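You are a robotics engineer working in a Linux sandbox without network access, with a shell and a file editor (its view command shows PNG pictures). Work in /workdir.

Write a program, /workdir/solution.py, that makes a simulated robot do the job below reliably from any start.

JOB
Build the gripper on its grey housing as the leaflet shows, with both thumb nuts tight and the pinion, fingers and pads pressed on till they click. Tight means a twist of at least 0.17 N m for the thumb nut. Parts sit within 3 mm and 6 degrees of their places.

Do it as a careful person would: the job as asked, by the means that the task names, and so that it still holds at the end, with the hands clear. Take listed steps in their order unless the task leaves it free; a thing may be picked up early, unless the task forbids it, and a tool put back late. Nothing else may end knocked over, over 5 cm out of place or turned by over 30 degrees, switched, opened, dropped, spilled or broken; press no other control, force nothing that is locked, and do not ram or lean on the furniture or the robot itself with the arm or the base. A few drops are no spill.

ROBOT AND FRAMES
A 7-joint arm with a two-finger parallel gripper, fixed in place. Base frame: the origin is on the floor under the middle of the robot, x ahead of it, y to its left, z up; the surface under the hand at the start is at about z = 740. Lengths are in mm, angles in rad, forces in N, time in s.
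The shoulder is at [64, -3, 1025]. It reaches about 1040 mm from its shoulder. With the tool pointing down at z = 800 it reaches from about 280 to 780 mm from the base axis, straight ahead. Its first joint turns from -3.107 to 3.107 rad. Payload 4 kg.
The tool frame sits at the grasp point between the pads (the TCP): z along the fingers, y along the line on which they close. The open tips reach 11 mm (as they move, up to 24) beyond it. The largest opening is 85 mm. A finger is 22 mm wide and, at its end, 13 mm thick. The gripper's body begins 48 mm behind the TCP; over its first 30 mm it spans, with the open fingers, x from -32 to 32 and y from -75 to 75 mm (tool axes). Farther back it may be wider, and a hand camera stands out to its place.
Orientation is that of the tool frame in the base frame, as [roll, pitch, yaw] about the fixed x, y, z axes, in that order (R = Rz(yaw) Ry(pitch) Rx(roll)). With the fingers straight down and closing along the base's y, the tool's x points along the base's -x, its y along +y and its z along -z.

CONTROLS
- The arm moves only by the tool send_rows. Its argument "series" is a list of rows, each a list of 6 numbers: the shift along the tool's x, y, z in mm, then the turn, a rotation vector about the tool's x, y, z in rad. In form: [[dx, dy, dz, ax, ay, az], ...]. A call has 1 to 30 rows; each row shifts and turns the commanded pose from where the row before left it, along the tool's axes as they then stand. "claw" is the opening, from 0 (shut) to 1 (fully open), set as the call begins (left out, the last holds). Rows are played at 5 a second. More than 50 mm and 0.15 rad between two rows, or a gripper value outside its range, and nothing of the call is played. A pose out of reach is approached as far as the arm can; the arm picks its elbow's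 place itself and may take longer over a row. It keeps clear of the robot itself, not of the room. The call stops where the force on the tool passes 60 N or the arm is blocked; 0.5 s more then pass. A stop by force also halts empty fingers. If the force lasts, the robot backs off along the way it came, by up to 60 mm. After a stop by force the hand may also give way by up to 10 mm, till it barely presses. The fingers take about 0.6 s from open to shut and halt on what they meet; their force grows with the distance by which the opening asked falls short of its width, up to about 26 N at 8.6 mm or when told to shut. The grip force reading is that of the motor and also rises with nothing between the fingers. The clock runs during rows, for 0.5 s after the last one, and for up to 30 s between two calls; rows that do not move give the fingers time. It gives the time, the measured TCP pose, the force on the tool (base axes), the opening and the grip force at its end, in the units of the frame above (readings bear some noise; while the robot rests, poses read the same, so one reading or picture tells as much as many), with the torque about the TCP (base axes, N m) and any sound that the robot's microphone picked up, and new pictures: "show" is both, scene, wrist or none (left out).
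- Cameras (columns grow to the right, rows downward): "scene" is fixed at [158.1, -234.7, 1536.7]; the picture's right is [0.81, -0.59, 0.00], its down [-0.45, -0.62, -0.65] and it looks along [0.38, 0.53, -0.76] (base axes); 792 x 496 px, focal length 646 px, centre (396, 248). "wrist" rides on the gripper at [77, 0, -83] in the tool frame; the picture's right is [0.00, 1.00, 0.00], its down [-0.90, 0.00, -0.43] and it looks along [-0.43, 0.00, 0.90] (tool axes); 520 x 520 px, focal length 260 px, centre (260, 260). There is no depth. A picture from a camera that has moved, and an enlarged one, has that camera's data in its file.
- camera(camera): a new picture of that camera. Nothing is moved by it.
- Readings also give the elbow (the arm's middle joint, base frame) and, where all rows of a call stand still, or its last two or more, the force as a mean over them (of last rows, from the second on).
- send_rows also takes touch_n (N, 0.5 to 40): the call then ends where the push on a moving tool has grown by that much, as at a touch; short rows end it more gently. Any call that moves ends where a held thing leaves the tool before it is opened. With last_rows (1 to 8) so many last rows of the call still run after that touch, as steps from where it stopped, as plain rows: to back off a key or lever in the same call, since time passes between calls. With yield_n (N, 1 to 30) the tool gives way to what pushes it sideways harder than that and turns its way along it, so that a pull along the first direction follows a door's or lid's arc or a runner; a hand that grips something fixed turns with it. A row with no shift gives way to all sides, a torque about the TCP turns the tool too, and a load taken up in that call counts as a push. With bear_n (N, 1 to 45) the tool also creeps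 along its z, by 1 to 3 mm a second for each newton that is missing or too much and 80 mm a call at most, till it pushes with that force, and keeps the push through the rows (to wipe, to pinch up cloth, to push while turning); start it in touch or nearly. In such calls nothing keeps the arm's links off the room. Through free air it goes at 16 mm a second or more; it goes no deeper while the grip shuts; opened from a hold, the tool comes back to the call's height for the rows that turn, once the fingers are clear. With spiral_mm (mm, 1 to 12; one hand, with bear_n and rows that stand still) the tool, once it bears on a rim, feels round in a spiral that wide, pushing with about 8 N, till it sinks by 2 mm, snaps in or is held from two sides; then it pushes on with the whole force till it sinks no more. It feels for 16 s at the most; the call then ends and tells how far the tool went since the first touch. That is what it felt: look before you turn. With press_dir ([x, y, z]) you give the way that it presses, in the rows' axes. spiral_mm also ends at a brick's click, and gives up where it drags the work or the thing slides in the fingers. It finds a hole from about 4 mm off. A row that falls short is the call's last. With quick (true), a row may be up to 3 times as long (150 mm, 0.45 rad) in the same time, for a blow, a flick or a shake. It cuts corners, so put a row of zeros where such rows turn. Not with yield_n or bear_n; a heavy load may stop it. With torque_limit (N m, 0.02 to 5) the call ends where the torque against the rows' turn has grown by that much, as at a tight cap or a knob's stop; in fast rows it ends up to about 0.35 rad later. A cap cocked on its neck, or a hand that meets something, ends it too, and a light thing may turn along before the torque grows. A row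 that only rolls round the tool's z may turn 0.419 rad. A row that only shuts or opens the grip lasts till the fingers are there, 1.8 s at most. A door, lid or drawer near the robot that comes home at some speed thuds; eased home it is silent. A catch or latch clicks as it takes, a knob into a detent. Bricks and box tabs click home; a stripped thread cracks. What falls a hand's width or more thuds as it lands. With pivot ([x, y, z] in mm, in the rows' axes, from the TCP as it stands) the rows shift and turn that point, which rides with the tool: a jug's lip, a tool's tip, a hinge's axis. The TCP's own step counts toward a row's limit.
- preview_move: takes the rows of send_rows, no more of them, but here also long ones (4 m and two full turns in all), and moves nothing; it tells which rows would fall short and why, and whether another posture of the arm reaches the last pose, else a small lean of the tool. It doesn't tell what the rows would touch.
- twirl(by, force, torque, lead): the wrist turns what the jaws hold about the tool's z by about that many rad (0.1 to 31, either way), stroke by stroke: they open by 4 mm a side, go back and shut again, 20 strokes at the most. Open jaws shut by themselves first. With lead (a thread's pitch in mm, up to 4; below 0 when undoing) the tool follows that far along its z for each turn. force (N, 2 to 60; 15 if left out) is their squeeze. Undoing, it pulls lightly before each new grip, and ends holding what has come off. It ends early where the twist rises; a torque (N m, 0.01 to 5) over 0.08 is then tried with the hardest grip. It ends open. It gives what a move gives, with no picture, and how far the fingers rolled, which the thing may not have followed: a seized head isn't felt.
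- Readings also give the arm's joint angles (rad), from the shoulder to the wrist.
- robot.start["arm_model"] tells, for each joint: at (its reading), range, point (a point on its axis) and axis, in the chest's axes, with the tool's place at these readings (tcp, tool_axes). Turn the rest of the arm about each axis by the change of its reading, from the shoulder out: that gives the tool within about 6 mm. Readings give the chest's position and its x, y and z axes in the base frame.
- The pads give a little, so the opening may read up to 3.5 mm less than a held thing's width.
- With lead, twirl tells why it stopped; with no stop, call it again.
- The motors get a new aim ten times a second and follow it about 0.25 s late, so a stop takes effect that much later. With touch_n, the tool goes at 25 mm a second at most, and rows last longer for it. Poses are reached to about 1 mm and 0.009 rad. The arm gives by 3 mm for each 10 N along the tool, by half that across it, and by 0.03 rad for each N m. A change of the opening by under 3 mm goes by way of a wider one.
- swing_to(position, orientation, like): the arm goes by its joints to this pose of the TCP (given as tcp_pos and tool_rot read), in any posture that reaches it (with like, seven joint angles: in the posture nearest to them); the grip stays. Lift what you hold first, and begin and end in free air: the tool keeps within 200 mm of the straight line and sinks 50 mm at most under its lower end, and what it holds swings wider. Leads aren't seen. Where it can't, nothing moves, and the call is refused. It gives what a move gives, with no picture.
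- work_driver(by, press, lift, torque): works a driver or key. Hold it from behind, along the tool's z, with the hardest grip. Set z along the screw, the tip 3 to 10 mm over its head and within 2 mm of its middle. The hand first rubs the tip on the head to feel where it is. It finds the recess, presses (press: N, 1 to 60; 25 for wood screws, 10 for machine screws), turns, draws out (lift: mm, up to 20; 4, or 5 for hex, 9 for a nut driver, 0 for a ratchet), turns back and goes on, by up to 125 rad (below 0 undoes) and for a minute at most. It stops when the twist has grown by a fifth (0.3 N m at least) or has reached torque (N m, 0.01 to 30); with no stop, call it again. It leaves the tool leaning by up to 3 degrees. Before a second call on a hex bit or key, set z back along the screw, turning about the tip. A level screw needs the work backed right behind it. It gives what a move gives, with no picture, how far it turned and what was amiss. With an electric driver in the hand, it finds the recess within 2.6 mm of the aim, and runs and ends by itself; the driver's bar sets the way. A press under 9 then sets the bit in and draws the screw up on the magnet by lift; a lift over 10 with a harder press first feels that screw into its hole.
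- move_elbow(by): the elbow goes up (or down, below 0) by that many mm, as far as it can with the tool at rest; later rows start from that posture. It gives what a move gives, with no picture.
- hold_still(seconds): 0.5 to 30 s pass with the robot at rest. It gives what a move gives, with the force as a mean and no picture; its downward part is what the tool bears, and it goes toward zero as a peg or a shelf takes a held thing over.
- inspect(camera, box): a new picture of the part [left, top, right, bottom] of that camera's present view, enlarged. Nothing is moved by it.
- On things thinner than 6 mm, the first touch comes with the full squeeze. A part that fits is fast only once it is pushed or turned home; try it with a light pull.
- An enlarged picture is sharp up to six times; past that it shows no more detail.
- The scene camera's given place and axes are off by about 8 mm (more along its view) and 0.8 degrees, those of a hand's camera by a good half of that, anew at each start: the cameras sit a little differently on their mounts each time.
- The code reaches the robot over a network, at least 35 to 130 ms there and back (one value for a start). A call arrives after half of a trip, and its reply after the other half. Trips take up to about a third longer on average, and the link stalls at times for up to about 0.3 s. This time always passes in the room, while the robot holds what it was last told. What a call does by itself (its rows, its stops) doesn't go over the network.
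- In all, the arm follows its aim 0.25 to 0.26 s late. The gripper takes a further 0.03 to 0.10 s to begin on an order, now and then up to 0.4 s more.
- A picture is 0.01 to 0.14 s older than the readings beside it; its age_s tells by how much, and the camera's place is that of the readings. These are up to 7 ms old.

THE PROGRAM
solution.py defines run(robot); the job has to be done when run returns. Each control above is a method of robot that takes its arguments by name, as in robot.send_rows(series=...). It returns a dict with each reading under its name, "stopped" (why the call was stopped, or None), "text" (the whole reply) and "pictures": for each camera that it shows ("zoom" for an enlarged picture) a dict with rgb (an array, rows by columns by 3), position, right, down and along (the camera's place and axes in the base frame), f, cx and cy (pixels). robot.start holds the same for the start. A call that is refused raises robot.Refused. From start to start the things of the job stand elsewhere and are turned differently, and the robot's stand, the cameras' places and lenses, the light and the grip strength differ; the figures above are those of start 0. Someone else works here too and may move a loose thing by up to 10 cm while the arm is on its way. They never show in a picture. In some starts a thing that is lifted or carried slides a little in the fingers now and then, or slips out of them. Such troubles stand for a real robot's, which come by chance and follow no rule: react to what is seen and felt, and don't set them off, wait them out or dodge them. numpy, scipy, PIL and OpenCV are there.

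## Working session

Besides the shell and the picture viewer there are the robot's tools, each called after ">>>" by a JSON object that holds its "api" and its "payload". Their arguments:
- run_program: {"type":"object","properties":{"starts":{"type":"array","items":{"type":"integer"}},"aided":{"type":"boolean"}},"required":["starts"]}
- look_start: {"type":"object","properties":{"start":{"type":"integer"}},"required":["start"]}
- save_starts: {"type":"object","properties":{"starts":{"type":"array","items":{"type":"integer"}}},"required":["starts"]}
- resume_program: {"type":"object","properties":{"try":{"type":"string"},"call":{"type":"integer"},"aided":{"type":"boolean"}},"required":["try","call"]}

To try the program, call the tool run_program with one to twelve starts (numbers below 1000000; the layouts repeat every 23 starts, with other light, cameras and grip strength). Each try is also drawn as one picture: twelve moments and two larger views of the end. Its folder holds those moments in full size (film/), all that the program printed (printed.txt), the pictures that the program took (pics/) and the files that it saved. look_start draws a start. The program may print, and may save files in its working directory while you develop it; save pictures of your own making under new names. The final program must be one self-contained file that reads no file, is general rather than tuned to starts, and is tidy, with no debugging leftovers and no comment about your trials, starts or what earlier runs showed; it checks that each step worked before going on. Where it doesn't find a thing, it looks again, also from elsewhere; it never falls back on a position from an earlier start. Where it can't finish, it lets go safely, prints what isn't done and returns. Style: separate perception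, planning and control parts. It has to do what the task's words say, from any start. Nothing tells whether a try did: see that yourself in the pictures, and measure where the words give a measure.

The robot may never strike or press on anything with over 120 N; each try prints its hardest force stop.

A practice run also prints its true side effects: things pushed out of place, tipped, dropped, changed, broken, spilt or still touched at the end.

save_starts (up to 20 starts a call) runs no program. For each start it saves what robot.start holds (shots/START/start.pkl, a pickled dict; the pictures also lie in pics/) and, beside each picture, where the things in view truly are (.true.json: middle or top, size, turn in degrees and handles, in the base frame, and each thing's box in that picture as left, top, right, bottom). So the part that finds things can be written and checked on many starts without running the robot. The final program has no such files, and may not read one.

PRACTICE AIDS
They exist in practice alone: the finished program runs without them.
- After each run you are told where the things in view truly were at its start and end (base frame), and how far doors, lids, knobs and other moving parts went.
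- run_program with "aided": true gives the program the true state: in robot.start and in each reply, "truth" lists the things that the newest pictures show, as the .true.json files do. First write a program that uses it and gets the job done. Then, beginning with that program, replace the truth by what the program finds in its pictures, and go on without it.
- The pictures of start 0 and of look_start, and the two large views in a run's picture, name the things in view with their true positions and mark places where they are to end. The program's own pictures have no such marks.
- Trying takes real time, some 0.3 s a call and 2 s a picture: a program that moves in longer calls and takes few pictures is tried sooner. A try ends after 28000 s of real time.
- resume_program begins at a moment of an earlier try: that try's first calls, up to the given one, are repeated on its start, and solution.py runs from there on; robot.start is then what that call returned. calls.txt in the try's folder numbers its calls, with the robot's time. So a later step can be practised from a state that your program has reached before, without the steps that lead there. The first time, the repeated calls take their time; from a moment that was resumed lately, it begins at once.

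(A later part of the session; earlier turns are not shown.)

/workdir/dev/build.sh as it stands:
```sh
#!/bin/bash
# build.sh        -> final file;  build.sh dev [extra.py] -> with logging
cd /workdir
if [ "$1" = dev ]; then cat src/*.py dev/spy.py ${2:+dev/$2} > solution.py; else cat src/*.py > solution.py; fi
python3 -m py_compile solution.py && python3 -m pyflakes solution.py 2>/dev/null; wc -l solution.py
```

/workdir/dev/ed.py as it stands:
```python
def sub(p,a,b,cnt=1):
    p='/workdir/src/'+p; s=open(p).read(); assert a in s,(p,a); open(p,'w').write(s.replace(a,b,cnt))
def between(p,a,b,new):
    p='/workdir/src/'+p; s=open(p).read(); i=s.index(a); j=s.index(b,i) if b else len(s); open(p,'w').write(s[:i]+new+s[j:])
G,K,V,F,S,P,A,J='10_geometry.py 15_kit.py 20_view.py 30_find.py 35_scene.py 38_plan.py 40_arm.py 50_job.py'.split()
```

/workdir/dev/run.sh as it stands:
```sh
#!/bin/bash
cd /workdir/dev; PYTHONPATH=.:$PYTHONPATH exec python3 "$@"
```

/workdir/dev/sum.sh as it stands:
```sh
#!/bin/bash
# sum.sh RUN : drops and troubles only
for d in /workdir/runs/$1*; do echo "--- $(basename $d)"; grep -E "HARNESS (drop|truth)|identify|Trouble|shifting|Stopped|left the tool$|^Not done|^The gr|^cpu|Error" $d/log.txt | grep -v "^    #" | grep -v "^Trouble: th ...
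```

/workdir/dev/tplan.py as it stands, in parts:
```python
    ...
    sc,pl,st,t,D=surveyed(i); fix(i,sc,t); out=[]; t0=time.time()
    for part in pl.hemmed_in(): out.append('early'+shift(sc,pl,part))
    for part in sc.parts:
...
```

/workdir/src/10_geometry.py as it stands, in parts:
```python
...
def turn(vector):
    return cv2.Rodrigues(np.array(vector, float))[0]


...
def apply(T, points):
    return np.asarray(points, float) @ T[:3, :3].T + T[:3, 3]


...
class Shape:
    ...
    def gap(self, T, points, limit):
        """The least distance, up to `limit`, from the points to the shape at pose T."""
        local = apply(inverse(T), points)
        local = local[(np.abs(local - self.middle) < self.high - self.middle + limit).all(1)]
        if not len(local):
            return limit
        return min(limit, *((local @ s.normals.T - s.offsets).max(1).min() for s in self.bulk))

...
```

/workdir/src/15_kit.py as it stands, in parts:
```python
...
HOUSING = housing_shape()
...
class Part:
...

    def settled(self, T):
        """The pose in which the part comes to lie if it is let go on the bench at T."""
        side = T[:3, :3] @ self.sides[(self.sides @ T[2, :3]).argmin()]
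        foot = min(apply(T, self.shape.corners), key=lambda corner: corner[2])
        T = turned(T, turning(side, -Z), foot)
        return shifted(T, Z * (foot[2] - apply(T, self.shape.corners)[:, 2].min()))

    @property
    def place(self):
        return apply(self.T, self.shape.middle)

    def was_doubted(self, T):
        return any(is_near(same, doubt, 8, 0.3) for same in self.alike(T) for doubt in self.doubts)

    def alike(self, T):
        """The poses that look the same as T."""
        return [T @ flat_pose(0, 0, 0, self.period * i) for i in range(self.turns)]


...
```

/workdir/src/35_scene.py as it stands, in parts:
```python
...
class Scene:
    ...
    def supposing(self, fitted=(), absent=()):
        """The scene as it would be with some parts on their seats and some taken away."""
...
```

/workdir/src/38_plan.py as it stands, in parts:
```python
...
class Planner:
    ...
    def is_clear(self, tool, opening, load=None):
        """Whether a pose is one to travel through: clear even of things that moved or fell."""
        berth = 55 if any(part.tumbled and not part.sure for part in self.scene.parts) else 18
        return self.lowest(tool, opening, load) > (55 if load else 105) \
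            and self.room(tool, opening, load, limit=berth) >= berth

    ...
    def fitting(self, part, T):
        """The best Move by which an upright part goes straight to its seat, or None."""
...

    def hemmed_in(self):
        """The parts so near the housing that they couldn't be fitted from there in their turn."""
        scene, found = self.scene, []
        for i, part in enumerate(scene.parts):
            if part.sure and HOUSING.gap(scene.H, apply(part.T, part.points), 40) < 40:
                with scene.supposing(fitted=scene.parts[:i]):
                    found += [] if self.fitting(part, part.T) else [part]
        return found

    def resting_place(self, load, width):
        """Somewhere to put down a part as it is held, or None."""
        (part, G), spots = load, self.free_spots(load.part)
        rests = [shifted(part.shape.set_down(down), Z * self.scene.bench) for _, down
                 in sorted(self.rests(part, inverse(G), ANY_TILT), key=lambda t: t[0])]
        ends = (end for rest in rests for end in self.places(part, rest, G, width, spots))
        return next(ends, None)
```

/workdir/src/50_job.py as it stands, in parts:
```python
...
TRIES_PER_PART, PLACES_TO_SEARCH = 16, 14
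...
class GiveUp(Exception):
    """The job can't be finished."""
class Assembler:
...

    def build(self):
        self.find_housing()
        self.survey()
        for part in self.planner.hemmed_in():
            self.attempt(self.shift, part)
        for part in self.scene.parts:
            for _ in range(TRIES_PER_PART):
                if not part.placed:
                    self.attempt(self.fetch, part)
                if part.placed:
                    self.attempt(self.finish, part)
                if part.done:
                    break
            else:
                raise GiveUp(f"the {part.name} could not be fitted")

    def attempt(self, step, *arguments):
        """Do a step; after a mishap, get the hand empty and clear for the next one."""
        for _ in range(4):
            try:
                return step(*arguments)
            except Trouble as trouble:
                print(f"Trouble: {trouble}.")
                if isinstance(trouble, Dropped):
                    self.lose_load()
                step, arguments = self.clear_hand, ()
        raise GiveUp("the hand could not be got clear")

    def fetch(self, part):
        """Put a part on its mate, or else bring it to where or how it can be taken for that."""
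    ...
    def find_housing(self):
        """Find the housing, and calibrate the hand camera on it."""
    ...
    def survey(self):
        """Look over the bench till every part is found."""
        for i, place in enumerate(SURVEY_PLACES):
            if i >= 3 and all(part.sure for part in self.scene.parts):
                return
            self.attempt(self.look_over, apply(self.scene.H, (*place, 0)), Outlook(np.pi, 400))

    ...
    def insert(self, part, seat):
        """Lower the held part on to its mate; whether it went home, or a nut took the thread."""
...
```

View /workdir/runs/034_start59/film.png

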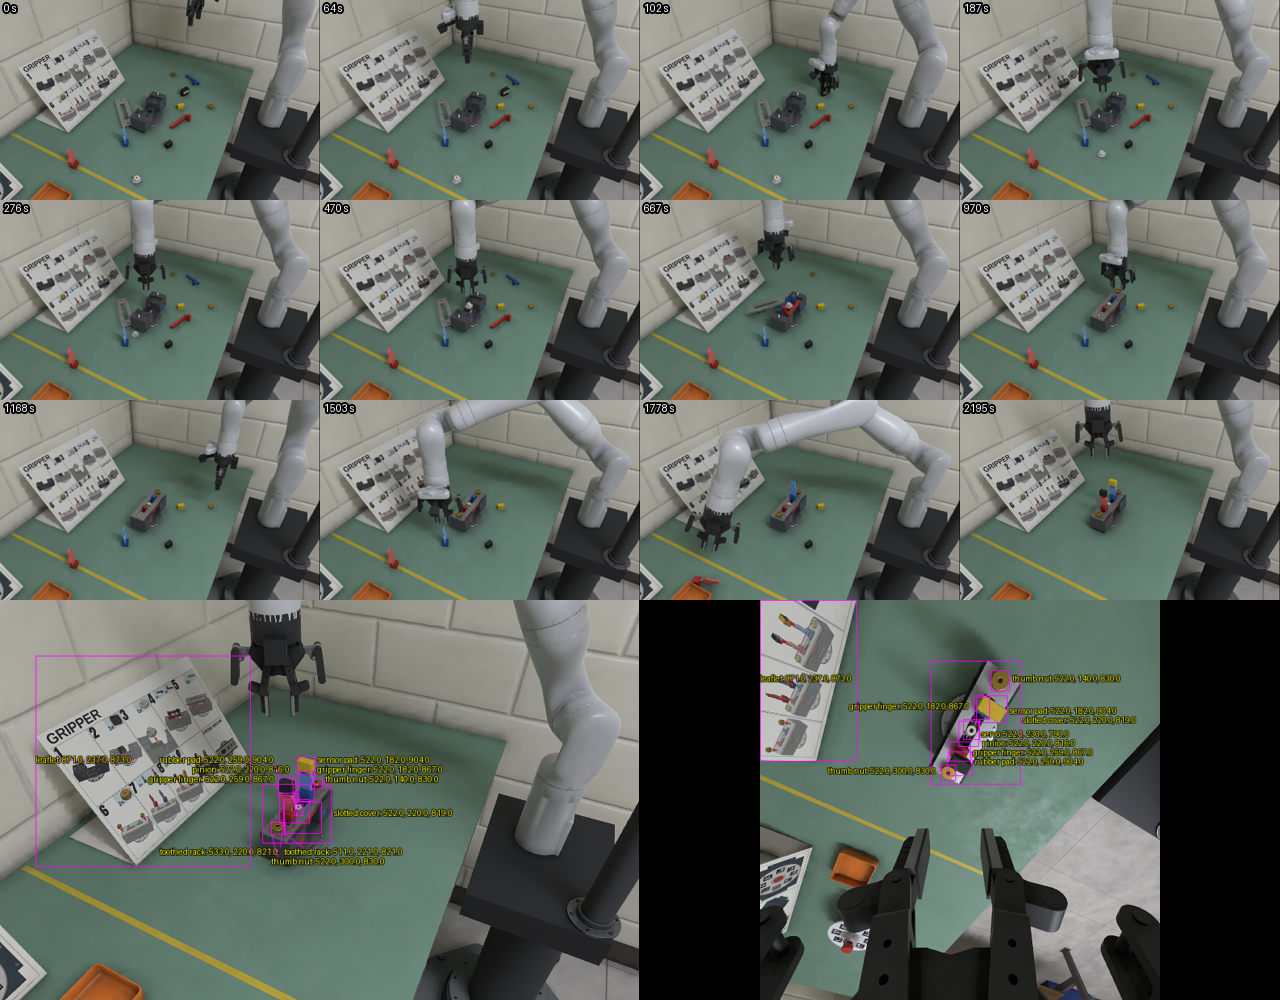

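```bash
cd /workdir; grep -n -B4 "left the tool" runs/034_start59/log.txt | cut -c1-190 | head -80
```

```text
74-    #71 swing  t=150 p=[415.1, 503.6, 799.7] F=[-0.5, 0.2, -0.5] M=0.03 o=30.1 j3=-0.00 j7=0.00
75-    #72 send_6 touch_n=5 t=152 p=[415.5, 502.5, 777.7] F=[0.4, -0.3, 0.7] M=0.01 o=30.1 j3=-0.00 j7=0.01
76-    #73 send_1 claw=0 t=153 p=[415.5, 502.6, 778.1] F=[0.21, -0.04, 0.54] M=0.0 o=16.0 j3=-0.00 j7=0.01
77-    #74 send_2  t=154 p=[417.1, 502.0, 802.6] F=[-0.7, 0.1, 0.1] M=0.01 o=16.0 j3=-0.00 j7=0.01
78:    #75 send_21  t=158 p=[481.1, 330.7, 895.0] F=[1.0, -0.4, -1.3] M=-0.03 o=0.0 j3=0.04 j7=0.06 stopped in row 16: the held thing left the tool; the commanded pose is now 
--
105-    #99 swing  t=252 p=[452.2, 405.9, 799.8] F=[-0.3, -1.1, 0.2] M=-0.02 o=29.6 j3=-0.02 j7=-0.09
106-    #100 send_6 touch_n=5 t=254 p=[451.3, 404.9, 776.5] F=[0.5, -0.8, -0.7] M=-0.02 o=29.6 j3=-0.02 j7=-0.09
107-    #101 send_1 claw=0 t=255 p=[452.0, 405.5, 777.4] F=[-0.08, 0.09, -0.21] M=0.0 o=15.7 j3=-0.02 j7=-0.09
108-    #102 send_2  t=256 p=[451.6, 405.1, 803.1] F=[-0.4, 0.4, -0.5] M=-0.03 o=15.7 j3=-0.03 j7=-0.09
109:    #103 send_16  t=260 p=[502.5, 266.3, 889.3] F=[1.1, -2.4, 0.4] M=-0.03 o=0.0 j3=0.01 j7=0.08 heard: thud stopped in row 14: the held thing left the tool; the commanded pose is now 
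--
258-    #232 send_6 touch_n=5 t=614 p=[640.7, 236.4, 761.8] F=[0.7, -0.8, 0.9] M=0.03 o=72.6 j3=0.03 j7=-1.15
259-    #233 send_1 claw=0 t=615 p=[640.8, 236.3, 762.2] F=[-0.15, -0.09, 0.41] M=-0.04 o=57.9 j3=0.03 j7=-1.15
260-    #234 send_3  t=617 p=[656.1, 237.0, 762.3] F=[-1.1, 0.4, 0.3] M=-0.01 o=57.9 j3=0.03 j7=-1.14
261-    #235 send_2  t=618 p=[656.2, 237.6, 786.0] F=[0.0, 0.0, -1.6] M=-0.01 o=57.9 j3=0.03 j7=-1.14
262:    #236 send_30  t=622 p=[583.4, 228.2, 896.9] F=[0.0, 0.4, -0.9] M=-0.01 o=0.0 j3=-0.28 j7=-0.06 stopped in row 20: the held thing left the tool; the commanded pose is now 
--
340-    #299 swing  t=772 p=[573.2, -140.3, 788.7] F=[0.4, -0.9, -0.8] M=0.0 o=38.4 j3=-0.01 j7=0.01
341-    #300 send_6 touch_n=5 t=774 p=[573.0, -140.4, 767.2] F=[-0.2, 0.4, -1.4] M=-0.01 o=38.4 j3=-0.01 j7=0.01
342-    #301 send_1 claw=0 t=775 p=[573.1, -140.3, 767.4] F=[0.18, -0.06, 0.07] M=0.01 o=24.8 j3=-0.01 j7=0.01
343-    #302 send_2  t=776 p=[573.2, -139.3, 792.7] F=[0.8, -0.4, -1.1] M=-0.01 o=24.8 j3=-0.01 j7=0.01
344:    #303 send_20  t=781 p=[522.4, 139.5, 878.9] F=[-0.3, 0.9, -0.3] M=-0.01 o=0.0 j3=-0.50 j7=0.98 heard: thud stopped in row 20: the held thing left the tool; the commanded pose is now 
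--
464-    #400 swing  t=1174 p=[311.1, 32.5, 788.8] F=[-0.1, -0.1, -0.2] M=0.01 o=39.2 j3=0.00 j7=0.03
465-    #401 send_6 touch_n=5 t=1176 p=[307.7, 32.1, 767.3] F=[0.0, -0.3, -0.3] M=0.02 o=39.2 j3=0.00 j7=0.03
466-    #402 send_1 claw=0 t=1177 p=[307.7, 32.1, 767.3] F=[0.0, 0.16, 0.14] M=0.01 o=24.6 j3=0.00 j7=0.03
467-    #403 send_2  t=1178 p=[308.0, 30.4, 792.2] F=[0.9, 0.3, -0.4] M=0.02 o=0.0 j3=0.00 j7=0.03
468:    #404 send_18  t=1179 p=[307.5, 30.8, 792.0] F=[0.1, 0.0, 0.7] M=0.0 o=0.0 j3=0.00 j7=0.03 stopped in row 2: the held thing left the tool; the commanded pose is now t
--
592-    #507 send_13 touch_n=5 t=1576 p=[644.2, 538.5, 820.2] F=[-0.7, 0.0, -0.3] M=0.0 o=20.1 j3=-0.04 j7=-1.40
593-    #508 send_1 claw=0 t=1578 p=[644.1, 538.6, 820.1] F=[0.25, -0.17, 0.04] M=-0.02 o=5.8 j3=-0.04 j7=-1.40
594-    #509 send_2  t=1579 p=[645.3, 539.2, 846.4] F=[-0.2, 0.5, -0.1] M=0.02 o=5.8 j3=-0.04 j7=-1.44
595-    #510 send_30  t=1586 p=[521.2, 468.5, 883.5] F=[-0.5, 0.1, 0.3] M=0.0 o=0.0 j3=0.44 j7=-0.14
596:    #511 send_25  t=1586 p=[520.9, 469.2, 883.7] F=[-1.9, 0.5, -0.8] M=0.06 o=0.0 j3=0.44 j7=-0.13 stopped in row 2: the held thing left the tool; the commanded pose is now t
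--
647-    #550 swing  t=1702 p=[473.7, 438.3, 797.1] F=[-0.1, 0.6, 0.1] M=0.0 o=39.7 j3=-0.01 j7=0.76
648-    #551 send_10 touch_n=5 t=1705 p=[504.9, 438.8, 766.5] F=[-0.4, -0.3, -0.9] M=-0.01 o=39.7 j3=0.02 j7=0.73
649-    #552 send_1 claw=0 t=1706 p=[504.8, 438.8, 766.3] F=[0.19, 0.01, 0.09] M=0.01 o=24.6 j3=0.02 j7=0.73
650-    #553 send_2  t=1707 p=[504.4, 437.9, 790.6] F=[0.0, -0.2, 0.5] M=-0.02 o=24.6 j3=0.00 j7=0.80
651:    #554 send_30  t=1712 p=[475.2, 445.4, 839.4] F=[-0.5, -0.2, 0.7] M=0.02 o=0.2 j3=0.16 j7=-0.55 stopped in row 20: the held thing left the tool; the commanded pose is now 
--
677-    #574 swing  t=1787 p=[551.1, 594.7, 808.4] F=[0.1, -0.3, 0.7] M=0.01 o=19.8 j3=-0.02 j7=-1.13
678-    #575 send_10 touch_n=5 t=1789 p=[573.5, 602.8, 774.3] F=[0.8, 0.4, -0.4] M=-0.03 o=19.8 j3=-0.02 j7=-1.10
679-    #576 send_1 claw=0 t=1790 p=[573.5, 602.9, 774.5] F=[0.06, -0.04, -0.2] M=0.02 o=6.1 j3=-0.02 j7=-1.10
680-    #577 send_2  t=1792 p=[573.9, 602.4, 798.1] F=[-0.3, 0.7, -0.5] M=-0.01 o=6.1 j3=-0.04 j7=-1.07
681:    #578 send_30  t=1796 p=[517.7, 536.5, 878.3] F=[-0.5, -0.3, 0.1] M=0.0 o=0.1 j3=-0.15 j7=-0.18 stopped in row 21: the held thing left the tool; the commanded pose is now 
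--
820-    #693 swing  t=2062 p=[381.4, 324.5, 796.3] F=[-1.0, -0.3, -0.6] M=0.01 o=30.1 j3=-0.03 j7=0.32
821-    #694 send_7 touch_n=5 t=2064 p=[381.1, 324.4, 769.5] F=[0.4, -0.6, -0.4] M=0.01 o=30.1 j3=-0.03 j7=0.31
822-    #695 send_1 claw=0 t=2065 p=[381.1, 324.4, 769.5] F=[-0.06, 0.21, -0.07] M=-0.02 o=16.3 j3=-0.03 j7=0.31
823-    #696 send_2  t=2066 p=[381.4, 324.9, 795.3] F=[0.2, -0.3, 0.7] M=0.03 o=16.3 j3=-0.01 j7=0.33
824:    #697 send_16  t=2070 p=[489.3, 273.8, 959.8] F=[0.9, -0.9, 0.0] M=0.01 o=0.1 j3=0.21 j7=-0.20 heard: thud stopped in row 14: the held thing left the tool; the commanded pose is now 
```

```bash
cd /workdir; grep -n -B16 -A6 "did not close" runs/034_start52/log.txt | cut -c1-220; grep -n -B8 -A3 "is not where" runs/034_start59/log.txt runs/034_start68/log.txt | cut -c1-220
```

```text
40-== rubber pad (call 42, t=87, cpu 37)
41-    #43 swing  t=94 p=[527.8, -197.3, 910.8] F=[0.2, -0.3, -0.2] M=0.0 o=19.6 j3=-0.01 j7=1.11
42-  looked 0.3s unsure: []
43-  tell rubber pad 0.95/0.99/0.69 n=1 0.1s ([534.9, -193.0, 753.2], 137, 0) [182] d021_tell_rubber_pad
44-  confirm rubber pad True ([1.01, 1.02, -0.0], [-0.0, 0.0, 0.001])
45-  shifting rubber pad 13.3s (27, 38, 6.39, 'tilt', 14, 14, 'esc', [0.0, 0.0, 0.0], 'let', 0, [550.0, -24.0, 741.0])
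46-    #46 send_1 claw=0.452 t=109 p=[528.1, -197.5, 910.4] F=[0.0, -0.11, 0.14] M=0.01 o=38.7 j3=-0.01 j7=1.11
47-    #47 swing  t=114 p=[525.3, -188.1, 872.6] F=[-0.4, 0.0, -0.3] M=-0.01 o=38.7 j3=0.01 j7=-0.17
48-    #48 send_3 touch_n=8 t=118 p=[526.2, -187.5, 799.8] F=[0.6, 0.0, -1.4] M=0.0 o=38.7 j3=0.02 j7=-0.18
49-  tell rubber pad 0.98/0.98/0.35 n=1 0.1s ([535.1, -192.9, 753.2], 137, 0) [109] d022_tell_rubber_pad
50-  confirm rubber pad True ([-0.06, -0.23, 0.0], [-0.0, 0.0, -0.004])
51-    #50 swing  t=119 p=[525.5, -187.6, 801.3] F=[0.6, -0.2, -0.1] M=0.01 o=38.7 j3=0.03 j7=-0.18
52-    #51 send_6 touch_n=5 t=121 p=[530.3, -190.0, 779.8] F=[0.6, 0.1, 0.1] M=0.0 o=38.7 j3=0.03 j7=-0.18
53-    #52 send_1 claw=0 t=122 p=[530.3, -189.9, 780.0] F=[-0.02, -0.03, -0.06] M=-0.04 o=29.9 j3=0.03 j7=-0.18
54-    #53 send_1 claw=0.452 t=123 p=[530.3, -190.0, 779.9] F=[0.12, 0.22, -0.16] M=0.01 o=38.7 j3=0.03 j7=-0.18
55-    #54 send_1  t=124 p=[525.1, -186.5, 801.5] F=[-0.1, 0.2, -1.0] M=-0.03 o=38.7 j3=0.01 j7=-0.23
56:Trouble: the fingers did not close as planned on the rubber pad.
57-    #55 send_3  t=126 p=[525.6, -187.9, 872.3] F=[-0.1, 0.0, -0.3] M=0.01 o=38.7 j3=-0.01 j7=-0.20
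58-== servo (call 55, t=126, cpu 51)
59-    #56 swing  t=128 p=[581.2, -163.5, 935.8] F=[-0.9, -0.5, 0.3] M=-0.01 o=38.7 j3=0.01 j7=-0.01
60-  looked 0.3s unsure: []
61-  tell servo 0.94/0.98/0.82 n=2 0.2s ([585.6, -167.6, 765.7], 45, 0) [339, 219] d023_tell_servo
62-  confirm servo True ([-0.11, 0.48, 0.0], [-0.0, -0.0, -0.002])
runs/034_start59/log.txt-486-  fitting thumb nut at the red end 0.0s None
runs/034_start59/log.txt-487-== thumb nut at the red end (call 419, t=1222, cpu 163)
runs/034_start59/log.txt-488-  shifting thumb nut at the red end 2.5s (24.6, 39, 0.32, 'tilt', 7, 7, 'esc', [0.0, 0.0, 0.0], 'let', 0, [550.0, 22.0, 740.0])
runs/034_start59/log.txt-489-    #420 send_1 claw=0.454 t=1228 p=[305.2, 20.7, 891.4] F=[0.08, -0.17, -0.04] M=-0.02 o=38.9 j3=0.01 j7=-1.84
runs/034_start59/log.txt-490-    #421 swing  t=1235 p=[308.8, 35.1, 873.3] F=[-0.4, 0.6, 0.1] M=0.02 o=38.9 j3=-0.02 j7=0.01
runs/034_start59/log.txt-491-    #422 send_3 touch_n=8 t=1239 p=[309.3, 35.2, 788.8] F=[0.1, -0.2, -1.0] M=-0.02 o=38.9 j3=-0.01 j7=0.00
runs/034_start59/log.txt-492-  tell thumb nut at the red end 0.00/0.00/1.00 n=2 0.6s ([303.9, 34.0, 747.2], -6, 0) [-145, -122] d065_tell_thumb_nut_a
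runs/034_start59/log.txt-493-  confirm thumb nut at the red end False ([0.0, 0.0, 0.0], [0.0, 0.0, 0.0])
runs/034_start59/log.txt:494:Trouble: the thumb nut at the red end is not where it was seen.
runs/034_start59/log.txt-495-    #424 send_3  t=1241 p=[309.9, 34.1, 871.3] F=[0.3, 0.5, 0.0] M=-0.03 o=38.9 j3=-0.02 j7=0.01
runs/034_start59/log.txt-496-== thumb nut at the red end (call 424, t=1241, cpu 166)
runs/034_start59/log.txt-497-    #425 swing  t=1242 p=[303.4, 36.7, 990.3] F=[-1.1, -0.6, 0.6] M=-0.01 o=38.9 j3=-0.02 j7=-0.00
--
runs/034_start68/log.txt-90-  tell pinion 0.89/0.86/0.74 n=1 0.1s ([711.5, 11.0, 749.2], 2, 0) [380] d025_tell_pinion
runs/034_start68/log.txt-91-  confirm pinion True ([-0.32, 0.45, 0.0], [-0.0, -0.0, -0.002])
runs/034_start68/log.txt-92-  fitting pinion 4.6s (16.1, 30, 22, 1.5, [0.0, 0.0, 0.0])
runs/034_start68/log.txt-93-    #87 send_1 claw=0.354 t=173 p=[701.2, 6.8, 891.9] F=[-0.07, 0.14, -0.08] M=-0.01 o=30.2 j3=0.02 j7=0.01
runs/034_start68/log.txt-94-    #88 swing  t=174 p=[711.9, 10.8, 871.4] F=[0.0, 0.3, 0.0] M=-0.03 o=30.2 j3=0.01 j7=-0.10
runs/034_start68/log.txt-95-    #89 send_3 touch_n=8 t=177 p=[710.7, 10.6, 799.0] F=[1.3, 0.7, -0.5] M=0.0 o=30.2 j3=0.01 j7=-0.09
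runs/034_start68/log.txt-96-  tell pinion 0.00/0.00/1.00 n=3 1.1s ([711.5, 11.0, 749.2], 2, 0) [-433, -223, -254] d026_tell_pinion
runs/034_start68/log.txt-97-  confirm pinion False ([0.0, 0.0, 0.0], [0.0, 0.0, 0.0])
runs/034_start68/log.txt:98:Trouble: the pinion is not where it was seen.
runs/034_start68/log.txt-99-    #91 send_3  t=180 p=[710.7, 10.0, 870.3] F=[0.4, -0.8, -0.5] M=0.0 o=30.2 j3=0.01 j7=-0.09
runs/034_start68/log.txt-100-== pinion (call 91, t=180, cpu 47)
runs/034_start68/log.txt-101-    #92 swing  t=182 p=[714.3, 7.2, 992.1] F=[0.0, -0.5, -0.4] M=0.0 o=30.2 j3=-0.00 j7=0.01
```

```bash
cd /workdir; mkdir -p dev/old/src_034 && cp src/* dev/old/src_034/; cat > /tmp/e3.py <<'EOF'
import sys; sys.path.insert(0,'/workdir/dev')
from ed import *
between(P,'    def hemmed_in(self):','    def resting_place(','''    def is_hemmed_in(self, part):
        """Whether a part is so near the housing that it couldn't be fitted from there in turn."""
        scene = self.scene
        if not part.sure or HOUSING.gap(scene.H, apply(part.T, part.points), 40) >= 40:
            return False
        with scene.supposing(fitted=scene.parts[:scene.parts.index(part)]):
            return not self.fitting(part, part.T)

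''')
sub(P,'any(part.tumbled and not part.sure for part in self.scene.parts)','any(part.is_lost for part in self.scene.parts)')
sub(K,'''    def was_doubted(''','''    @property
    def is_lost(self):
        return self.tumbled and not self.sure

    def was_doubted(''')
between(J,'    def build(self):','    def attempt(','''    def build(self):
        parts = self.scene.parts
        self.find_housing()
        self.survey()
        for part in parts:
            self.make_room(part)
        for i, part in enumerate(parts):
            for _ in range(TRIES_PER_PART):
                for fallen in [later for later in parts[i + 1:] if later.is_lost]:
                    self.make_room(fallen)
                if not part.placed:
                    self.attempt(self.fetch, part)
                if part.placed:
                    self.attempt(self.finish, part)
                if part.done:
                    break
            else:
                raise GiveUp(f"the {part.name} could not be fitted")

    def make_room(self, part):
        """Take a part away from the housing if it couldn't be fitted from there in its turn."""
        for _ in range(3):
            if part.is_lost:
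                self.attempt(self.locate, part)
            if not self.planner.is_hemmed_in(part):
                return
            self.attempt(self.shift, part)

''')
EOF
python3 /tmp/e3.py; sed -i 's/for part in pl.hemmed_in(): /for part in filter(pl.is_hemmed_in,sc.parts): /' dev/tplan.py; grep -l hemmed_in dev/*.py; dev/build.sh dev; timeout 500 dev/run.sh tplan.py 1 6 7 8 10 11 12 18 19 21 22 2>&1 | cut -c1-220
```

```text
dev/resume.py
dev/tplan.py
2500 solution.py
1 14s early[servo r=582 tilt14 w39.8 o54 c1.9 2s] early[cover r=669 tilt14 w19.5 o26 c5.9 5s] pinion 16/2.4 e6 [blue fing r=739 tilt7 w22 o36 c1.7 1s] [sensor pa r=762 tilt14 w31 o45 c1.1 1s]
6 22s early<rubber pa blocked (None)>[servo r=551 tilt0 w19.8 o34 c0.1 1s] [pinion r=841 tilt24 w16.1 o30 c4.2 4s] [rubber pa r=514 tilt14 w27 o36 c2.5 2s]
7 8s early[rubber pa r=568 tilt14 w16.3 o30 c2.4 2s] [red finge r=852 tilt34 w6 o20 c1.2 2s]
8 13s early[cover r=578 tilt0 w19.5 o26 c5.1 8s]
10 11s early[cover r=607 tilt0 w58 o64 c1.9 3s]
11 18s early[thumb nut r=546 tilt7 w24.6 o39 c3.0 esc6 6s] [blue rack r=762 tilt7 w12 o26 c0.2 3s] cover 58/0.0 e14 [rubber pa r=757 tilt7 w16.3 o30 c0.2 1s]
12 22s early[servo r=446 tilt0 w39.8 o54 c1.0 2s] early[thumb nut r=570 tilt14 w24.6 o39 c2.6 7s] [blue rack r=702 tilt24 w12 o26 c1.1 3s] blue fing 6/5.3 e6 [rubber pa r=829 tilt24 w16.3 o30 c0.9 3s]
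18 18s early[thumb nut r=571 tilt14 w24.6 o39 c0.8 7s] [servo r=740 tilt7 w39.8 o54 c1.3 3s] cover 58/3.9 e0
19 14s early[rubber pa r=525 tilt14 w27 o46 c4.0 nudge0/-0.25 7s] [red rack r=745 tilt24 w12 o26 c1.1 2s] cover 58/2.6 e25 [red finge r=782 tilt24 w6 o20 c0.9 2s]
21 13s early[cover r=680 tilt0 w19.5 o26 c4.9 6s] [blue fing r=755 tilt24 w6 o20 c1.0 2s]
22 15s early[red finge r=727 tilt7 w6 o20 c0.3 2s] [cover r=844 tilt45 w19.5 o37 c8.4 nudge6/-0.00 8s] [sensor pa r=726 tilt7 w16.3 o30 c0.3 1s]
```

>>> {"api": "run_program", "payload": {"starts": [47,49,50,51,53,54,56,57,58,60,61,62]}}

```text
start 47: the simulator could not run this start; take another

start 49: the program did not end by itself; ended at 515 s after 235 calls; force stops 0; side effects: none; picture: runs/035_start49/film.png
truly, at the start (base frame, mm): servo middle [423.0, 500.0, 764.0], turned 45.0 degrees; slotted cover middle [632.0, 248.0, 744.0], turned -92.0 degrees; toothed rack middle [661.0, 417.0, 757.0], turned 26.0 degrees; toothed rack middle [459.0, 99.0, 757.0], turned -44.0 degrees; pinion middle [527.0, 494.0, 749.0], turned 90.0 degrees; gripper finger middle [589.0, 590.0, 783.0], turned 88.0 degrees; rubber pad middle [700.0, 212.0, 752.0], turned 3.0 degrees; thumb nut middle [641.0, 100.0, 747.0], turned -14.0 degrees; gripper finger middle [513.0, 414.0, 783.0], turned 109.0 degrees; sensor pad middle [545.0, 124.0, 752.0], turned 159.0 degrees; thumb nut middle [392.0, 244.0, 747.0], turned 14.0 degrees
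truly, at the end (base frame, mm): servo middle [522.0, 280.0, 790.0], turned -90.0 degrees; slotted cover middle [523.0, 270.0, 819.0], turned -90.0 degrees; toothed rack middle [511.0, 271.0, 821.0], turned -90.0 degrees; toothed rack middle [533.0, 271.0, 821.0], turned 90.0 degrees; pinion middle [522.0, 270.0, 816.0], turned 64.0 degrees; gripper finger middle [589.0, 590.0, 783.0], turned 88.0 degrees; rubber pad middle [700.0, 212.0, 752.0], turned 3.0 degrees; thumb nut middle [641.0, 100.0, 747.0], turned -14.0 degrees; gripper finger middle [513.0, 414.0, 783.0], turned 109.0 degrees; sensor pad middle [545.0, 124.0, 752.0], turned 160.0 degrees; thumb nut middle [392.0, 244.0, 747.0], turned 14.0 degrees; leaflet middle [862.0, 301.0, 873.0], turned -89.0 degrees

start 50: the program ran to its end; ended at 1478 s after 447 calls; force stops 0; side effects: none; picture: runs/035_start50/film.png
truly, at the start (base frame, mm): servo middle [640.0, 454.0, 764.0], turned 146.0 degrees; slotted cover middle [646.0, 253.0, 744.0], turned 104.0 degrees; toothed rack middle [476.0, 179.0, 757.0], turned -30.0 degrees; toothed rack middle [695.0, -214.0, 757.0], turned -53.0 degrees; pinion middle [498.0, 330.0, 749.0], turned 2.0 degrees; gripper finger middle [456.0, 276.0, 783.0], turned 28.0 degrees; rubber pad middle [758.0, 209.0, 752.0], turned 179.0 degrees; thumb nut middle [402.0, 74.0, 747.0], turned 111.0 degrees; gripper finger middle [724.0, -4.0, 783.0], turned 166.0 degrees; sensor pad middle [456.0, -3.0, 752.0], turned 13.0 degrees; thumb nut middle [554.0, -48.0, 747.0], turned 166.0 degrees
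truly, at the end (base frame, mm): slotted cover middle [572.0, 121.0, 819.0], turned 90.0 degrees; toothed rack middle [562.0, 119.0, 821.0], turned -90.0 degrees; toothed rack middle [583.0, 121.0, 821.0], turned 90.0 degrees; pinion middle [572.0, 120.0, 816.0], turned -11.0 degrees; gripper finger middle [572.0, 157.0, 867.0], turned -90.0 degrees; rubber pad middle [572.0, 157.0, 904.0], turned -90.0 degrees; thumb nut middle [572.0, 200.0, 830.0], turned 166.0 degrees; gripper finger middle [572.0, 83.0, 867.0], turned 90.0 degrees; sensor pad middle [572.0, 83.0, 904.0], turned 90.0 degrees; thumb nut middle [572.0, 40.0, 830.0], turned -169.0 degrees; leaflet middle [890.0, 206.0, 873.0], turned -88.0 degrees
The gripper is built.
cpu 160

start 51: the program ran to its end; ended at 1350 s after 401 calls; force stops 0; side effects: none; picture: runs/035_start51/film.png
truly, at the start (base frame, mm): servo middle [419.0, 275.0, 764.0], turned -173.0 degrees; slotted cover middle [645.0, 319.0, 744.0], turned -84.0 degrees; toothed rack middle [435.0, 476.0, 757.0], turned 176.0 degrees; toothed rack middle [557.0, -176.0, 757.0], turned 155.0 degrees; pinion middle [639.0, 517.0, 749.0], turned -73.0 degrees; gripper finger middle [357.0, 161.0, 783.0], turned 42.0 degrees; rubber pad middle [485.0, 385.0, 752.0], turned 142.0 degrees; thumb nut middle [562.0, 16.0, 747.0], turned -18.0 degrees; gripper finger middle [474.0, -49.0, 783.0], turned 42.0 degrees; sensor pad middle [620.0, -96.0, 752.0], turned 138.0 degrees; thumb nut middle [668.0, 1.0, 747.0], turned -67.0 degrees
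truly, at the end (base frame, mm): servo middle [522.0, 230.0, 790.0], turned -90.0 degrees; slotted cover middle [522.0, 220.0, 819.0], turned -90.0 degrees; toothed rack middle [512.0, 220.0, 821.0], turned -90.0 degrees; toothed rack middle [532.0, 219.0, 821.0], turned 90.0 degrees; pinion middle [522.0, 220.0, 816.0], turned -65.0 degrees; gripper finger middle [522.0, 258.0, 867.0], turned 90.0 degrees; rubber pad middle [522.0, 258.0, 904.0], turned 91.0 degrees; thumb nut middle [522.0, 140.0, 830.0], turned 25.0 degrees; gripper finger middle [522.0, 181.0, 867.0], turned 90.0 degrees; sensor pad middle [522.0, 181.0, 904.0], turned 90.0 degrees; thumb nut middle [522.0, 300.0, 830.0], turned 18.0 degrees; leaflet middle [846.0, 192.0, 873.0], turned -88.0 degrees
The gripper is built.
cpu 252

start 53: the program ran to its end; ended at 1145 s after 391 calls; force stops 0; side effects: none; picture: runs/035_start53/film.png
truly, at the start (base frame, mm): servo middle [546.0, -46.0, 764.0], turned 17.0 degrees; slotted cover middle [734.0, -267.0, 744.0], turned 29.0 degrees; toothed rack middle [487.0, -161.0, 757.0], turned 146.0 degrees; toothed rack middle [385.0, -206.0, 757.0], turned 145.0 degrees; pinion middle [730.0, -82.0, 749.0], turned -139.0 degrees; gripper finger middle [900.0, -142.0, 783.0], turned 78.0 degrees; rubber pad middle [618.0, -103.0, 752.0], turned 171.0 degrees; thumb nut middle [434.0, -326.0, 747.0], turned 83.0 degrees; gripper finger middle [320.0, -285.0, 783.0], turned -176.0 degrees; sensor pad middle [580.0, -446.0, 752.0], turned -72.0 degrees; thumb nut middle [498.0, -476.0, 747.0], turned 179.0 degrees
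truly, at the end (base frame, mm): slotted cover middle [596.0, -214.0, 819.0], turned 45.0 degrees; toothed rack middle [588.0, -206.0, 821.0], turned -135.0 degrees; toothed rack middle [603.0, -221.0, 821.0], turned 45.0 degrees; pinion middle [595.0, -213.0, 816.0], turned -161.0 degrees; gripper finger middle [622.0, -187.0, 867.0], turned 45.0 degrees; rubber pad middle [622.0, -187.0, 904.0], turned 45.0 degrees; thumb nut middle [652.0, -157.0, 830.0], turned 175.0 degrees; gripper finger middle [569.0, -241.0, 867.0], turned -135.0 degrees; sensor pad middle [569.0, -241.0, 904.0], turned -135.0 degrees; thumb nut middle [539.0, -270.0, 830.0], turned -113.0 degrees; leaflet middle [799.0, -469.0, 873.0], turned -136.0 degrees
The gripper is built.
cpu 143

start 54: the simulator could not run this start; take another

start 56: the program did not end by itself; ended at 346 s after 140 calls; force stops 0; side effects: none; picture: runs/035_start56/film.png
truly, at the start (base frame, mm): servo middle [518.0, 65.0, 764.0], turned 68.0 degrees; slotted cover middle [628.0, 217.0, 744.0], turned -89.0 degrees; toothed rack middle [473.0, 388.0, 757.0], turned 105.0 degrees; toothed rack middle [417.0, 239.0, 757.0], turned 130.0 degrees; pinion middle [522.0, 486.0, 749.0], turned 21.0 degrees; gripper finger middle [592.0, 412.0, 783.0], turned 65.0 degrees; rubber pad middle [654.0, 370.0, 752.0], turned -174.0 degrees; thumb nut middle [383.0, 107.0, 747.0], turned 156.0 degrees; gripper finger middle [322.0, 70.0, 783.0], turned -38.0 degrees; sensor pad middle [700.0, 240.0, 752.0], turned -14.0 degrees; thumb nut middle [470.0, -34.0, 747.0], turned -138.0 degrees
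truly, at the end (base frame, mm): servo middle [522.0, 230.0, 790.0], turned -91.0 degrees; slotted cover middle [580.0, 81.0, 744.0], turned -123.0 degrees; toothed rack middle [473.0, 388.0, 757.0], turned 105.0 degrees; toothed rack middle [417.0, 239.0, 757.0], turned 130.0 degrees; pinion middle [522.0, 220.0, 816.0], turned 12.0 degrees; gripper finger middle [592.0, 412.0, 783.0], turned 65.0 degrees; rubber pad middle [654.0, 370.0, 752.0], turned -174.0 degrees; thumb nut middle [383.0, 107.0, 747.0], turned 156.0 degrees; gripper finger middle [322.0, 70.0, 783.0], turned -38.0 degrees; sensor pad middle [700.0, 240.0, 752.0], turned -14.0 degrees; thumb nut middle [470.0, -34.0, 747.0], turned -138.0 degrees; leaflet middle [858.0, 213.0, 873.0], turned -89.0 degrees

start 57: the program ran to its end; ended at 1369 s after 409 calls; force stops 0; side effects: none; picture: runs/035_start57/film.png
truly, at the start (base frame, mm): servo middle [251.0, 568.0, 764.0], turned -125.0 degrees; slotted cover middle [498.0, 549.0, 744.0], turned -169.0 degrees; toothed rack middle [299.0, 416.0, 757.0], turned -35.0 degrees; toothed rack middle [681.0, 442.0, 757.0], turned 134.0 degrees; pinion middle [334.0, 503.0, 749.0], turned 5.0 degrees; gripper finger middle [328.0, 299.0, 783.0], turned 80.0 degrees; rubber pad middle [342.0, 702.0, 752.0], turned 150.0 degrees; thumb nut middle [614.0, 434.0, 747.0], turned -73.0 degrees; gripper finger middle [659.0, 344.0, 783.0], turned -48.0 degrees; sensor pad middle [567.0, 284.0, 752.0], turned 0.0 degrees; thumb nut middle [506.0, 314.0, 747.0], turned -167.0 degrees
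truly, at the end (base frame, mm): slotted cover middle [460.0, 419.0, 819.0], turned -45.0 degrees; toothed rack middle [453.0, 411.0, 821.0], turned -45.0 degrees; toothed rack middle [468.0, 426.0, 821.0], turned 135.0 degrees; pinion middle [461.0, 419.0, 816.0], turned 32.0 degrees; gripper finger middle [433.0, 446.0, 867.0], turned 135.0 degrees; rubber pad middle [433.0, 446.0, 904.0], turned 135.0 degrees; thumb nut middle [518.0, 362.0, 830.0], turned -27.0 degrees; gripper finger middle [488.0, 392.0, 867.0], turned -45.0 degrees; sensor pad middle [488.0, 392.0, 904.0], turned -45.0 degrees; thumb nut middle [405.0, 475.0, 830.0], turned 12.0 degrees; leaflet middle [695.0, 669.0, 873.0], turned -46.0 degrees
The gripper is built.
cpu 155

start 58: the simulator could not run this start; take another

start 60: the program ran to its end; ended at 1282 s after 393 calls; force stops 0; side effects: none; picture: runs/035_start60/film.png
truly, at the start (base frame, mm): servo middle [356.0, 392.0, 764.0], turned 31.0 degrees; slotted cover middle [638.0, 250.0, 744.0], turned -94.0 degrees; toothed rack middle [352.0, 130.0, 757.0], turned -155.0 degrees; toothed rack middle [379.0, -53.0, 757.0], turned -125.0 degrees; pinion middle [769.0, 327.0, 749.0], turned -139.0 degrees; gripper finger middle [606.0, 457.0, 783.0], turned -56.0 degrees; rubber pad middle [481.0, 411.0, 752.0], turned 63.0 degrees; thumb nut middle [489.0, 29.0, 747.0], turned -54.0 degrees; gripper finger middle [569.0, -132.0, 783.0], turned 51.0 degrees; sensor pad middle [578.0, -6.0, 752.0], turned -83.0 degrees; thumb nut middle [463.0, -141.0, 747.0], turned -99.0 degrees
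truly, at the end (base frame, mm): servo middle [522.0, 180.0, 790.0], turned -91.0 degrees; slotted cover middle [522.0, 171.0, 819.0], turned -90.0 degrees; toothed rack middle [512.0, 171.0, 821.0], turned -90.0 degrees; toothed rack middle [532.0, 170.0, 821.0], turned 90.0 degrees; pinion middle [522.0, 170.0, 816.0], turned -142.0 degrees; gripper finger middle [522.0, 209.0, 867.0], turned -90.0 degrees; rubber pad middle [522.0, 209.0, 904.0], turned 90.0 degrees; thumb nut middle [522.0, 90.0, 830.0], turned -33.0 degrees; gripper finger middle [522.0, 132.0, 867.0], turned 90.0 degrees; sensor pad middle [522.0, 132.0, 904.0], turned -90.0 degrees; thumb nut middle [522.0, 250.0, 830.0], turned 6.0 degrees
The gripper is built.
cpu 181

start 61: the simulator could not run this start; take another

start 62: the program ran to its end; ended at 1183 s after 375 calls; force stops 0; side effects: none; picture: runs/035_start62/film.png
truly, at the start (base frame, mm): servo middle [380.0, -678.0, 764.0], turned -158.0 degrees; slotted cover middle [185.0, -425.0, 744.0], turned 50.0 degrees; toothed rack middle [527.0, -474.0, 757.0], turned 57.0 degrees; toothed rack middle [-46.0, -643.0, 757.0], turned -138.0 degrees; pinion middle [425.0, -601.0, 749.0], turned -64.0 degrees; gripper finger middle [357.0, -360.0, 783.0], turned 82.0 degrees; rubber pad middle [315.0, -594.0, 752.0], turned 108.0 degrees; thumb nut middle [383.0, -487.0, 747.0], turned 154.0 degrees; gripper finger middle [52.0, -533.0, 783.0], turned 68.0 degrees; sensor pad middle [33.0, -419.0, 752.0], turned 175.0 degrees; thumb nut middle [81.0, -582.0, 747.0], turned -7.0 degrees
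truly, at the end (base frame, mm): servo middle [230.0, -522.0, 790.0], turned 179.0 degrees; slotted cover middle [220.0, -522.0, 819.0], turned -180.0 degrees; toothed rack middle [221.0, -511.0, 821.0], turned -180.0 degrees; toothed rack middle [220.0, -533.0, 821.0], turned 0.0 degrees; pinion middle [220.0, -522.0, 816.0], turned -78.0 degrees; gripper finger middle [259.0, -522.0, 867.0], turned 0.0 degrees; rubber pad middle [259.0, -522.0, 904.0], turned -180.0 degrees; thumb nut middle [300.0, -522.0, 830.0], turned 171.0 degrees; gripper finger middle [182.0, -522.0, 867.0], turned 0.0 degrees; sensor pad middle [182.0, -522.0, 904.0], turned -180.0 degrees; thumb nut middle [140.0, -522.0, 830.0], turned 59.0 degrees; leaflet middle [224.0, -850.0, 873.0], turned 180.0 degrees
The gripper is built.
cpu 167
```

```bash
cd /workdir; ls runs | tail -14; for s in 49 56; do echo "== $s"; cat runs/035_start$s/printed.txt | tail -5; tail -4 runs/035_start$s/log.txt | cut -c1-200; tail -3 runs/035_start$s/calls.txt | cut -c1-200; ls -l --time-style=full-iso runs/035_start$s/log.txt; done; dmesg 2>/dev/null | tail -5; free -m; cat /sys/fs/cgroup/memory.max /sys/fs/cgroup/memory.peak /sys/fs/cgroup/memory.events 2>/dev/null; df -h /workdir /tmp; du -sh runs
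```

```text
034_start63
034_start68
035_start47
035_start49
035_start50
035_start51
035_start53
035_start54
035_start56
035_start57
035_start58
035_start60
035_start61
035_start62
== 49
== cover (call 230, t=501, cpu 180)
    #231 send_1  t=502 p=[522.4, 286.0, 874.5] F=[-0.9, 0.8, -0.8] M=0.01 o=66.3 j3=-0.04 j7=0.99
    #232 swing  t=505 p=[527.6, 267.3, 905.1] F=[-0.4, 0.1, 0.5] M=0.0 o=66.3 j3=0.00 j7=1.58
    #234 swing  t=515 p=[517.6, 272.7, 905.4] F=[-0.2, -1.0, -0.6] M=0.02 o=66.3 j3=0.04 j7=-1.56
233 504.7 s inspect
234 514.8 s swing_to
235 515.0 s inspect
-rw-r--r-- 1 agent agent 25536 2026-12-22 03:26:48.010129574 +0000 runs/035_start49/log.txt
== 56
== pinion (call 135, t=330, cpu 80)
    #136 send_1  t=331 p=[520.6, 219.7, 882.7] F=[0.1, -0.3, 0.0] M=-0.04 o=23.3 j3=-0.00 j7=0.12
    #137 swing  t=336 p=[524.8, 214.0, 907.8] F=[-1.1, -0.5, 0.3] M=0.01 o=23.3 j3=-0.03 j7=1.57
    #139 swing  t=346 p=[519.0, 226.3, 907.7] F=[-0.8, -0.5, -0.8] M=-0.03 o=23.3 j3=0.02 j7=-1.57
138 336.0 s inspect
139 345.9 s swing_to
140 346.0 s inspect
-rw-r--r-- 1 agent agent 13997 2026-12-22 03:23:04.198121860 +0000 runs/035_start56/log.txt
               total        used        free      shared  buff/cache   available
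Mem:            3987         363        3549          13         313        3623
Swap:              0           0           0
Filesystem      Size  Used Avail Use% Mounted on
/dev/vda        252G  3.9G   78G   5% /
/dev/vda        252G  3.9G   78G   5% /
2.5G	runs
```

```bash
cd /workdir; dev/sum.sh 035 200 30; for d in runs/035*; do echo $d $(stat -c '%y' $d/log.txt | cut -c12-19) $(ls -lt --time-style=full-iso $d/*.jpg | tail -1 | awk '{print $7}' | cut -c1-8); done; ps aux --sort=-rss | head -8 | cut -c1-200
```

```text
--- 035_start47
  shifting servo 1.6s (39.8, 54, 3.79, 'tilt', 7, 7, 'esc', [0, 0, 0], 'let', 0, [406, 229, 740])
Trouble: the servo is not where it was seen.
  shifting cover 6.6s (19.5, 26, 6.02, 'tilt', 7, 7, 'esc', [25, 0, 0], 'let', 0, [129, 510, 740])
  shifting servo 2.0s (39.8, 54, 1.85, 'tilt', 14, 14, 'esc', [0, 0, 0], 'let', 0, [277, 467, 740])
--- 035_start49
  identify blue rack True at [467, 156, 746] 4 n=197 124s 0.57/0.71/0.94 ([476.7, 133.1, 748.6], -42, 134, True) d024_ident_blue_rack
  shifting blue rack 2.8s (12, 26, 0.04, 'tilt', 0, 44, 'esc', [-3, 5, 0], 'let', 90, [550, 7, 769])
  shifting blue rack 3.1s (12, 26, 0.26, 'tilt', 7, 54, 'esc', [0, 0, 0], 'let', 29, [507, -33, 754])
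Trouble: the blue rack is not where it was seen.
--- 035_start50
  shifting servo 2.4s (19.8, 34, 0.61, 'tilt', 14, 14, 'esc', [0, 0, 0], 'let', 0, [372, 378, 741])
Trouble: the sensor pad is not where it was seen.
  shifting rubber pad 2.2s (27, 41, 1.1, 'tilt', 14, 14, 'esc', [0, 0, 0], 'let', 0, [476, 304, 741])
  identify rubber pad True at [625, 316, 753] 4 n=19 9s 0.79/0.86/0.93 ([624.3, 317, 753.8], -148, 179, True) d070_ident_rubber_pad
  shifting rubber pad 4.1s (16.3, 30, 0.95, 'tilt', 24, 51, 'esc', [0, 0, 0], 'let', 104, [472, 314, 760])
  shifting rubber pad 3.1s (16.3, 30, 0.4, 'tilt', 7, 54, 'esc', [0, 0, 0], 'let', 29, [439, 314, 747])
The gripper is built.
cpu 160
--- 035_start51
  shifting pinion 5.6s (16.1, 30, 2.85, 'tilt', 14, 14, 'esc', [0, 0, 0], 'let', 0, [386, 332, 741])
  identify blue finger True at [474, -50, 773] 4 n=191 69s 0.61/0.78/0.93 ([474.7, -50.6, 784.5], -134, 0, False) d053_ident_blue_finger
The gripper is built.
cpu 252
--- 035_start53
  shifting rubber pad 2.3s (16.3, 30, 2.44, 'tilt', 14, 14, 'esc', [0, 0, 0], 'let', 0, [546, 59, 741])
  shifting red finger 2.1s (6, 20, 1.19, 'tilt', 34, 34, 'esc', [0, 0, 0], 'let', 0, [700, -18, 741])
The gripper is built.
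cpu 143
--- 035_start54
  shifting cover 5.9s (19.5, 26, 5.13, 'tilt', 0, 0, 'esc', [0, 0, 0], 'let', 0, [668, 94, 740])
--- 035_start56
  shifting cover 2.6s (58, 64, 1.69, 'tilt', 0, 0, 'esc', [0, 0, 0], 'let', 0, [500, -216, 741])
  identify cover True at [595, 111, 745] 4 n=20 12s 0.73/0.68/0.95 ([580.1, 81.3, 745.3], 57, 0, False) d021_ident_cover
  identify servo True at [517, 80, 770] 4 n=20 22s 0.82/0.88/0.97 ([517.5, 81.4, 765.8], 53, 0, False) d024_ident_servo
--- 035_start57
  shifting nut red end 4.8s (24.6, 39, 3.04, 'tilt', 7, 7, 'esc', [6, 0, 0], 'let', 0, [442, 265, 740])
  shifting blue rack 2.7s (12, 26, 0.25, 'tilt', 7, 7, 'esc', [-5, 3, 0], 'let', 0, [523, 86, 740])
  shifting rubber pad 2.3s (16.3, 30, 0.25, 'tilt', 7, 7, 'esc', [0, 0, 0], 'let', 0, [234, 458, 740])
The gripper is built.
cpu 155
--- 035_start58
  shifting servo 2.6s (39.8, 54, 1, 'tilt', 0, 0, 'esc', [0, 0, 0], 'let', 0, [292, -403, 741])
  shifting nut blue end 5.0s (24.6, 39, 1.9, 'tilt', 14, 14, 'esc', [0, 0, 0], 'let', 0, [540, -97, 741])
  shifting blue rack 2.5s (12, 26, 1.14, 'tilt', 24, 24, 'esc', [0, 0, 0], 'let', 0, [223, -496, 741])
  identify nut blue end True at [514, -192, 750] 4 n=19 5s 0.83/0.86/1.00 ([513.4, -191.2, 748.3], 46, 0, False) d049_ident_thumb_nut_a
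--- 035_start60
  shifting pinion 5.6s (16.1, 30, 2.85, 'tilt', 14, 14, 'esc', [0, 0, 0], 'let', 0, [399, 318, 741])
  shifting red finger 2.0s (6, 20, 0.25, 'tilt', 7, 7, 'esc', [0, 0, 0], 'let', 0, [324, 413, 741])
The gripper is built.
cpu 181
--- 035_start61
Trouble: the blue rack is not where it was seen.
  shifting red rack 1.7s (12, 26, 1.15, 'tilt', 24, 24, 'esc', [0, 0, 0], 'let', 0, [346, 551, 741])
--- 035_start62
  shifting servo 1.8s (39.8, 54, 1.24, 'tilt', 7, 7, 'esc', [0, 0, 0], 'let', 0, [482, -337, 741])
The gripper is built.
cpu 167
runs/035_start47 03:41:25 03:15:55
runs/035_start49 03:26:48 03:16:12
runs/035_start50 03:54:32 03:16:00
runs/035_start51 03:56:16 03:17:15
runs/035_start53 03:48:18 03:16:29
runs/035_start54 03:40:34 03:17:13
runs/035_start56 03:23:04 03:16:33
runs/035_start57 03:54:41 03:17:00
runs/035_start58 03:41:24 03:16:11
runs/035_start60 03:54:06 03:16:41
runs/035_start61 03:40:43 03:17:16
runs/035_start62 03:52:25 03:16:41
USER       PID %CPU %MEM    VSZ   RSS TTY      STAT START   TIME COMMAND
root         1  0.4  0.3  68492 14028 ?        S<Ll Dec21   3:22 /process_api --firecracker-init --addr 0.0.0.0:2024 --max-ws-buffer-size 32768 --block-local-connections --log-vsock-port 5002 --contro
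agent    22881  0.0  0.1   7112  4228 ?        R    03:57   0:00 ps aux --sort=-rss
agent      752  0.0  0.0   5916  3376 ?        Ss   Dec21   0:00 bash /dev/fd/3
agent    22883  0.0  0.0   7696  3344 ?        S    03:57   0:00 cut -c1-200
agent    22882  0.0  0.0   7696  3292 ?        S    03:57   0:00 head -8
agent    22697  0.0  0.0   5916  3188 ?        S    03:57   0:00 bash /dev/fd/3
```

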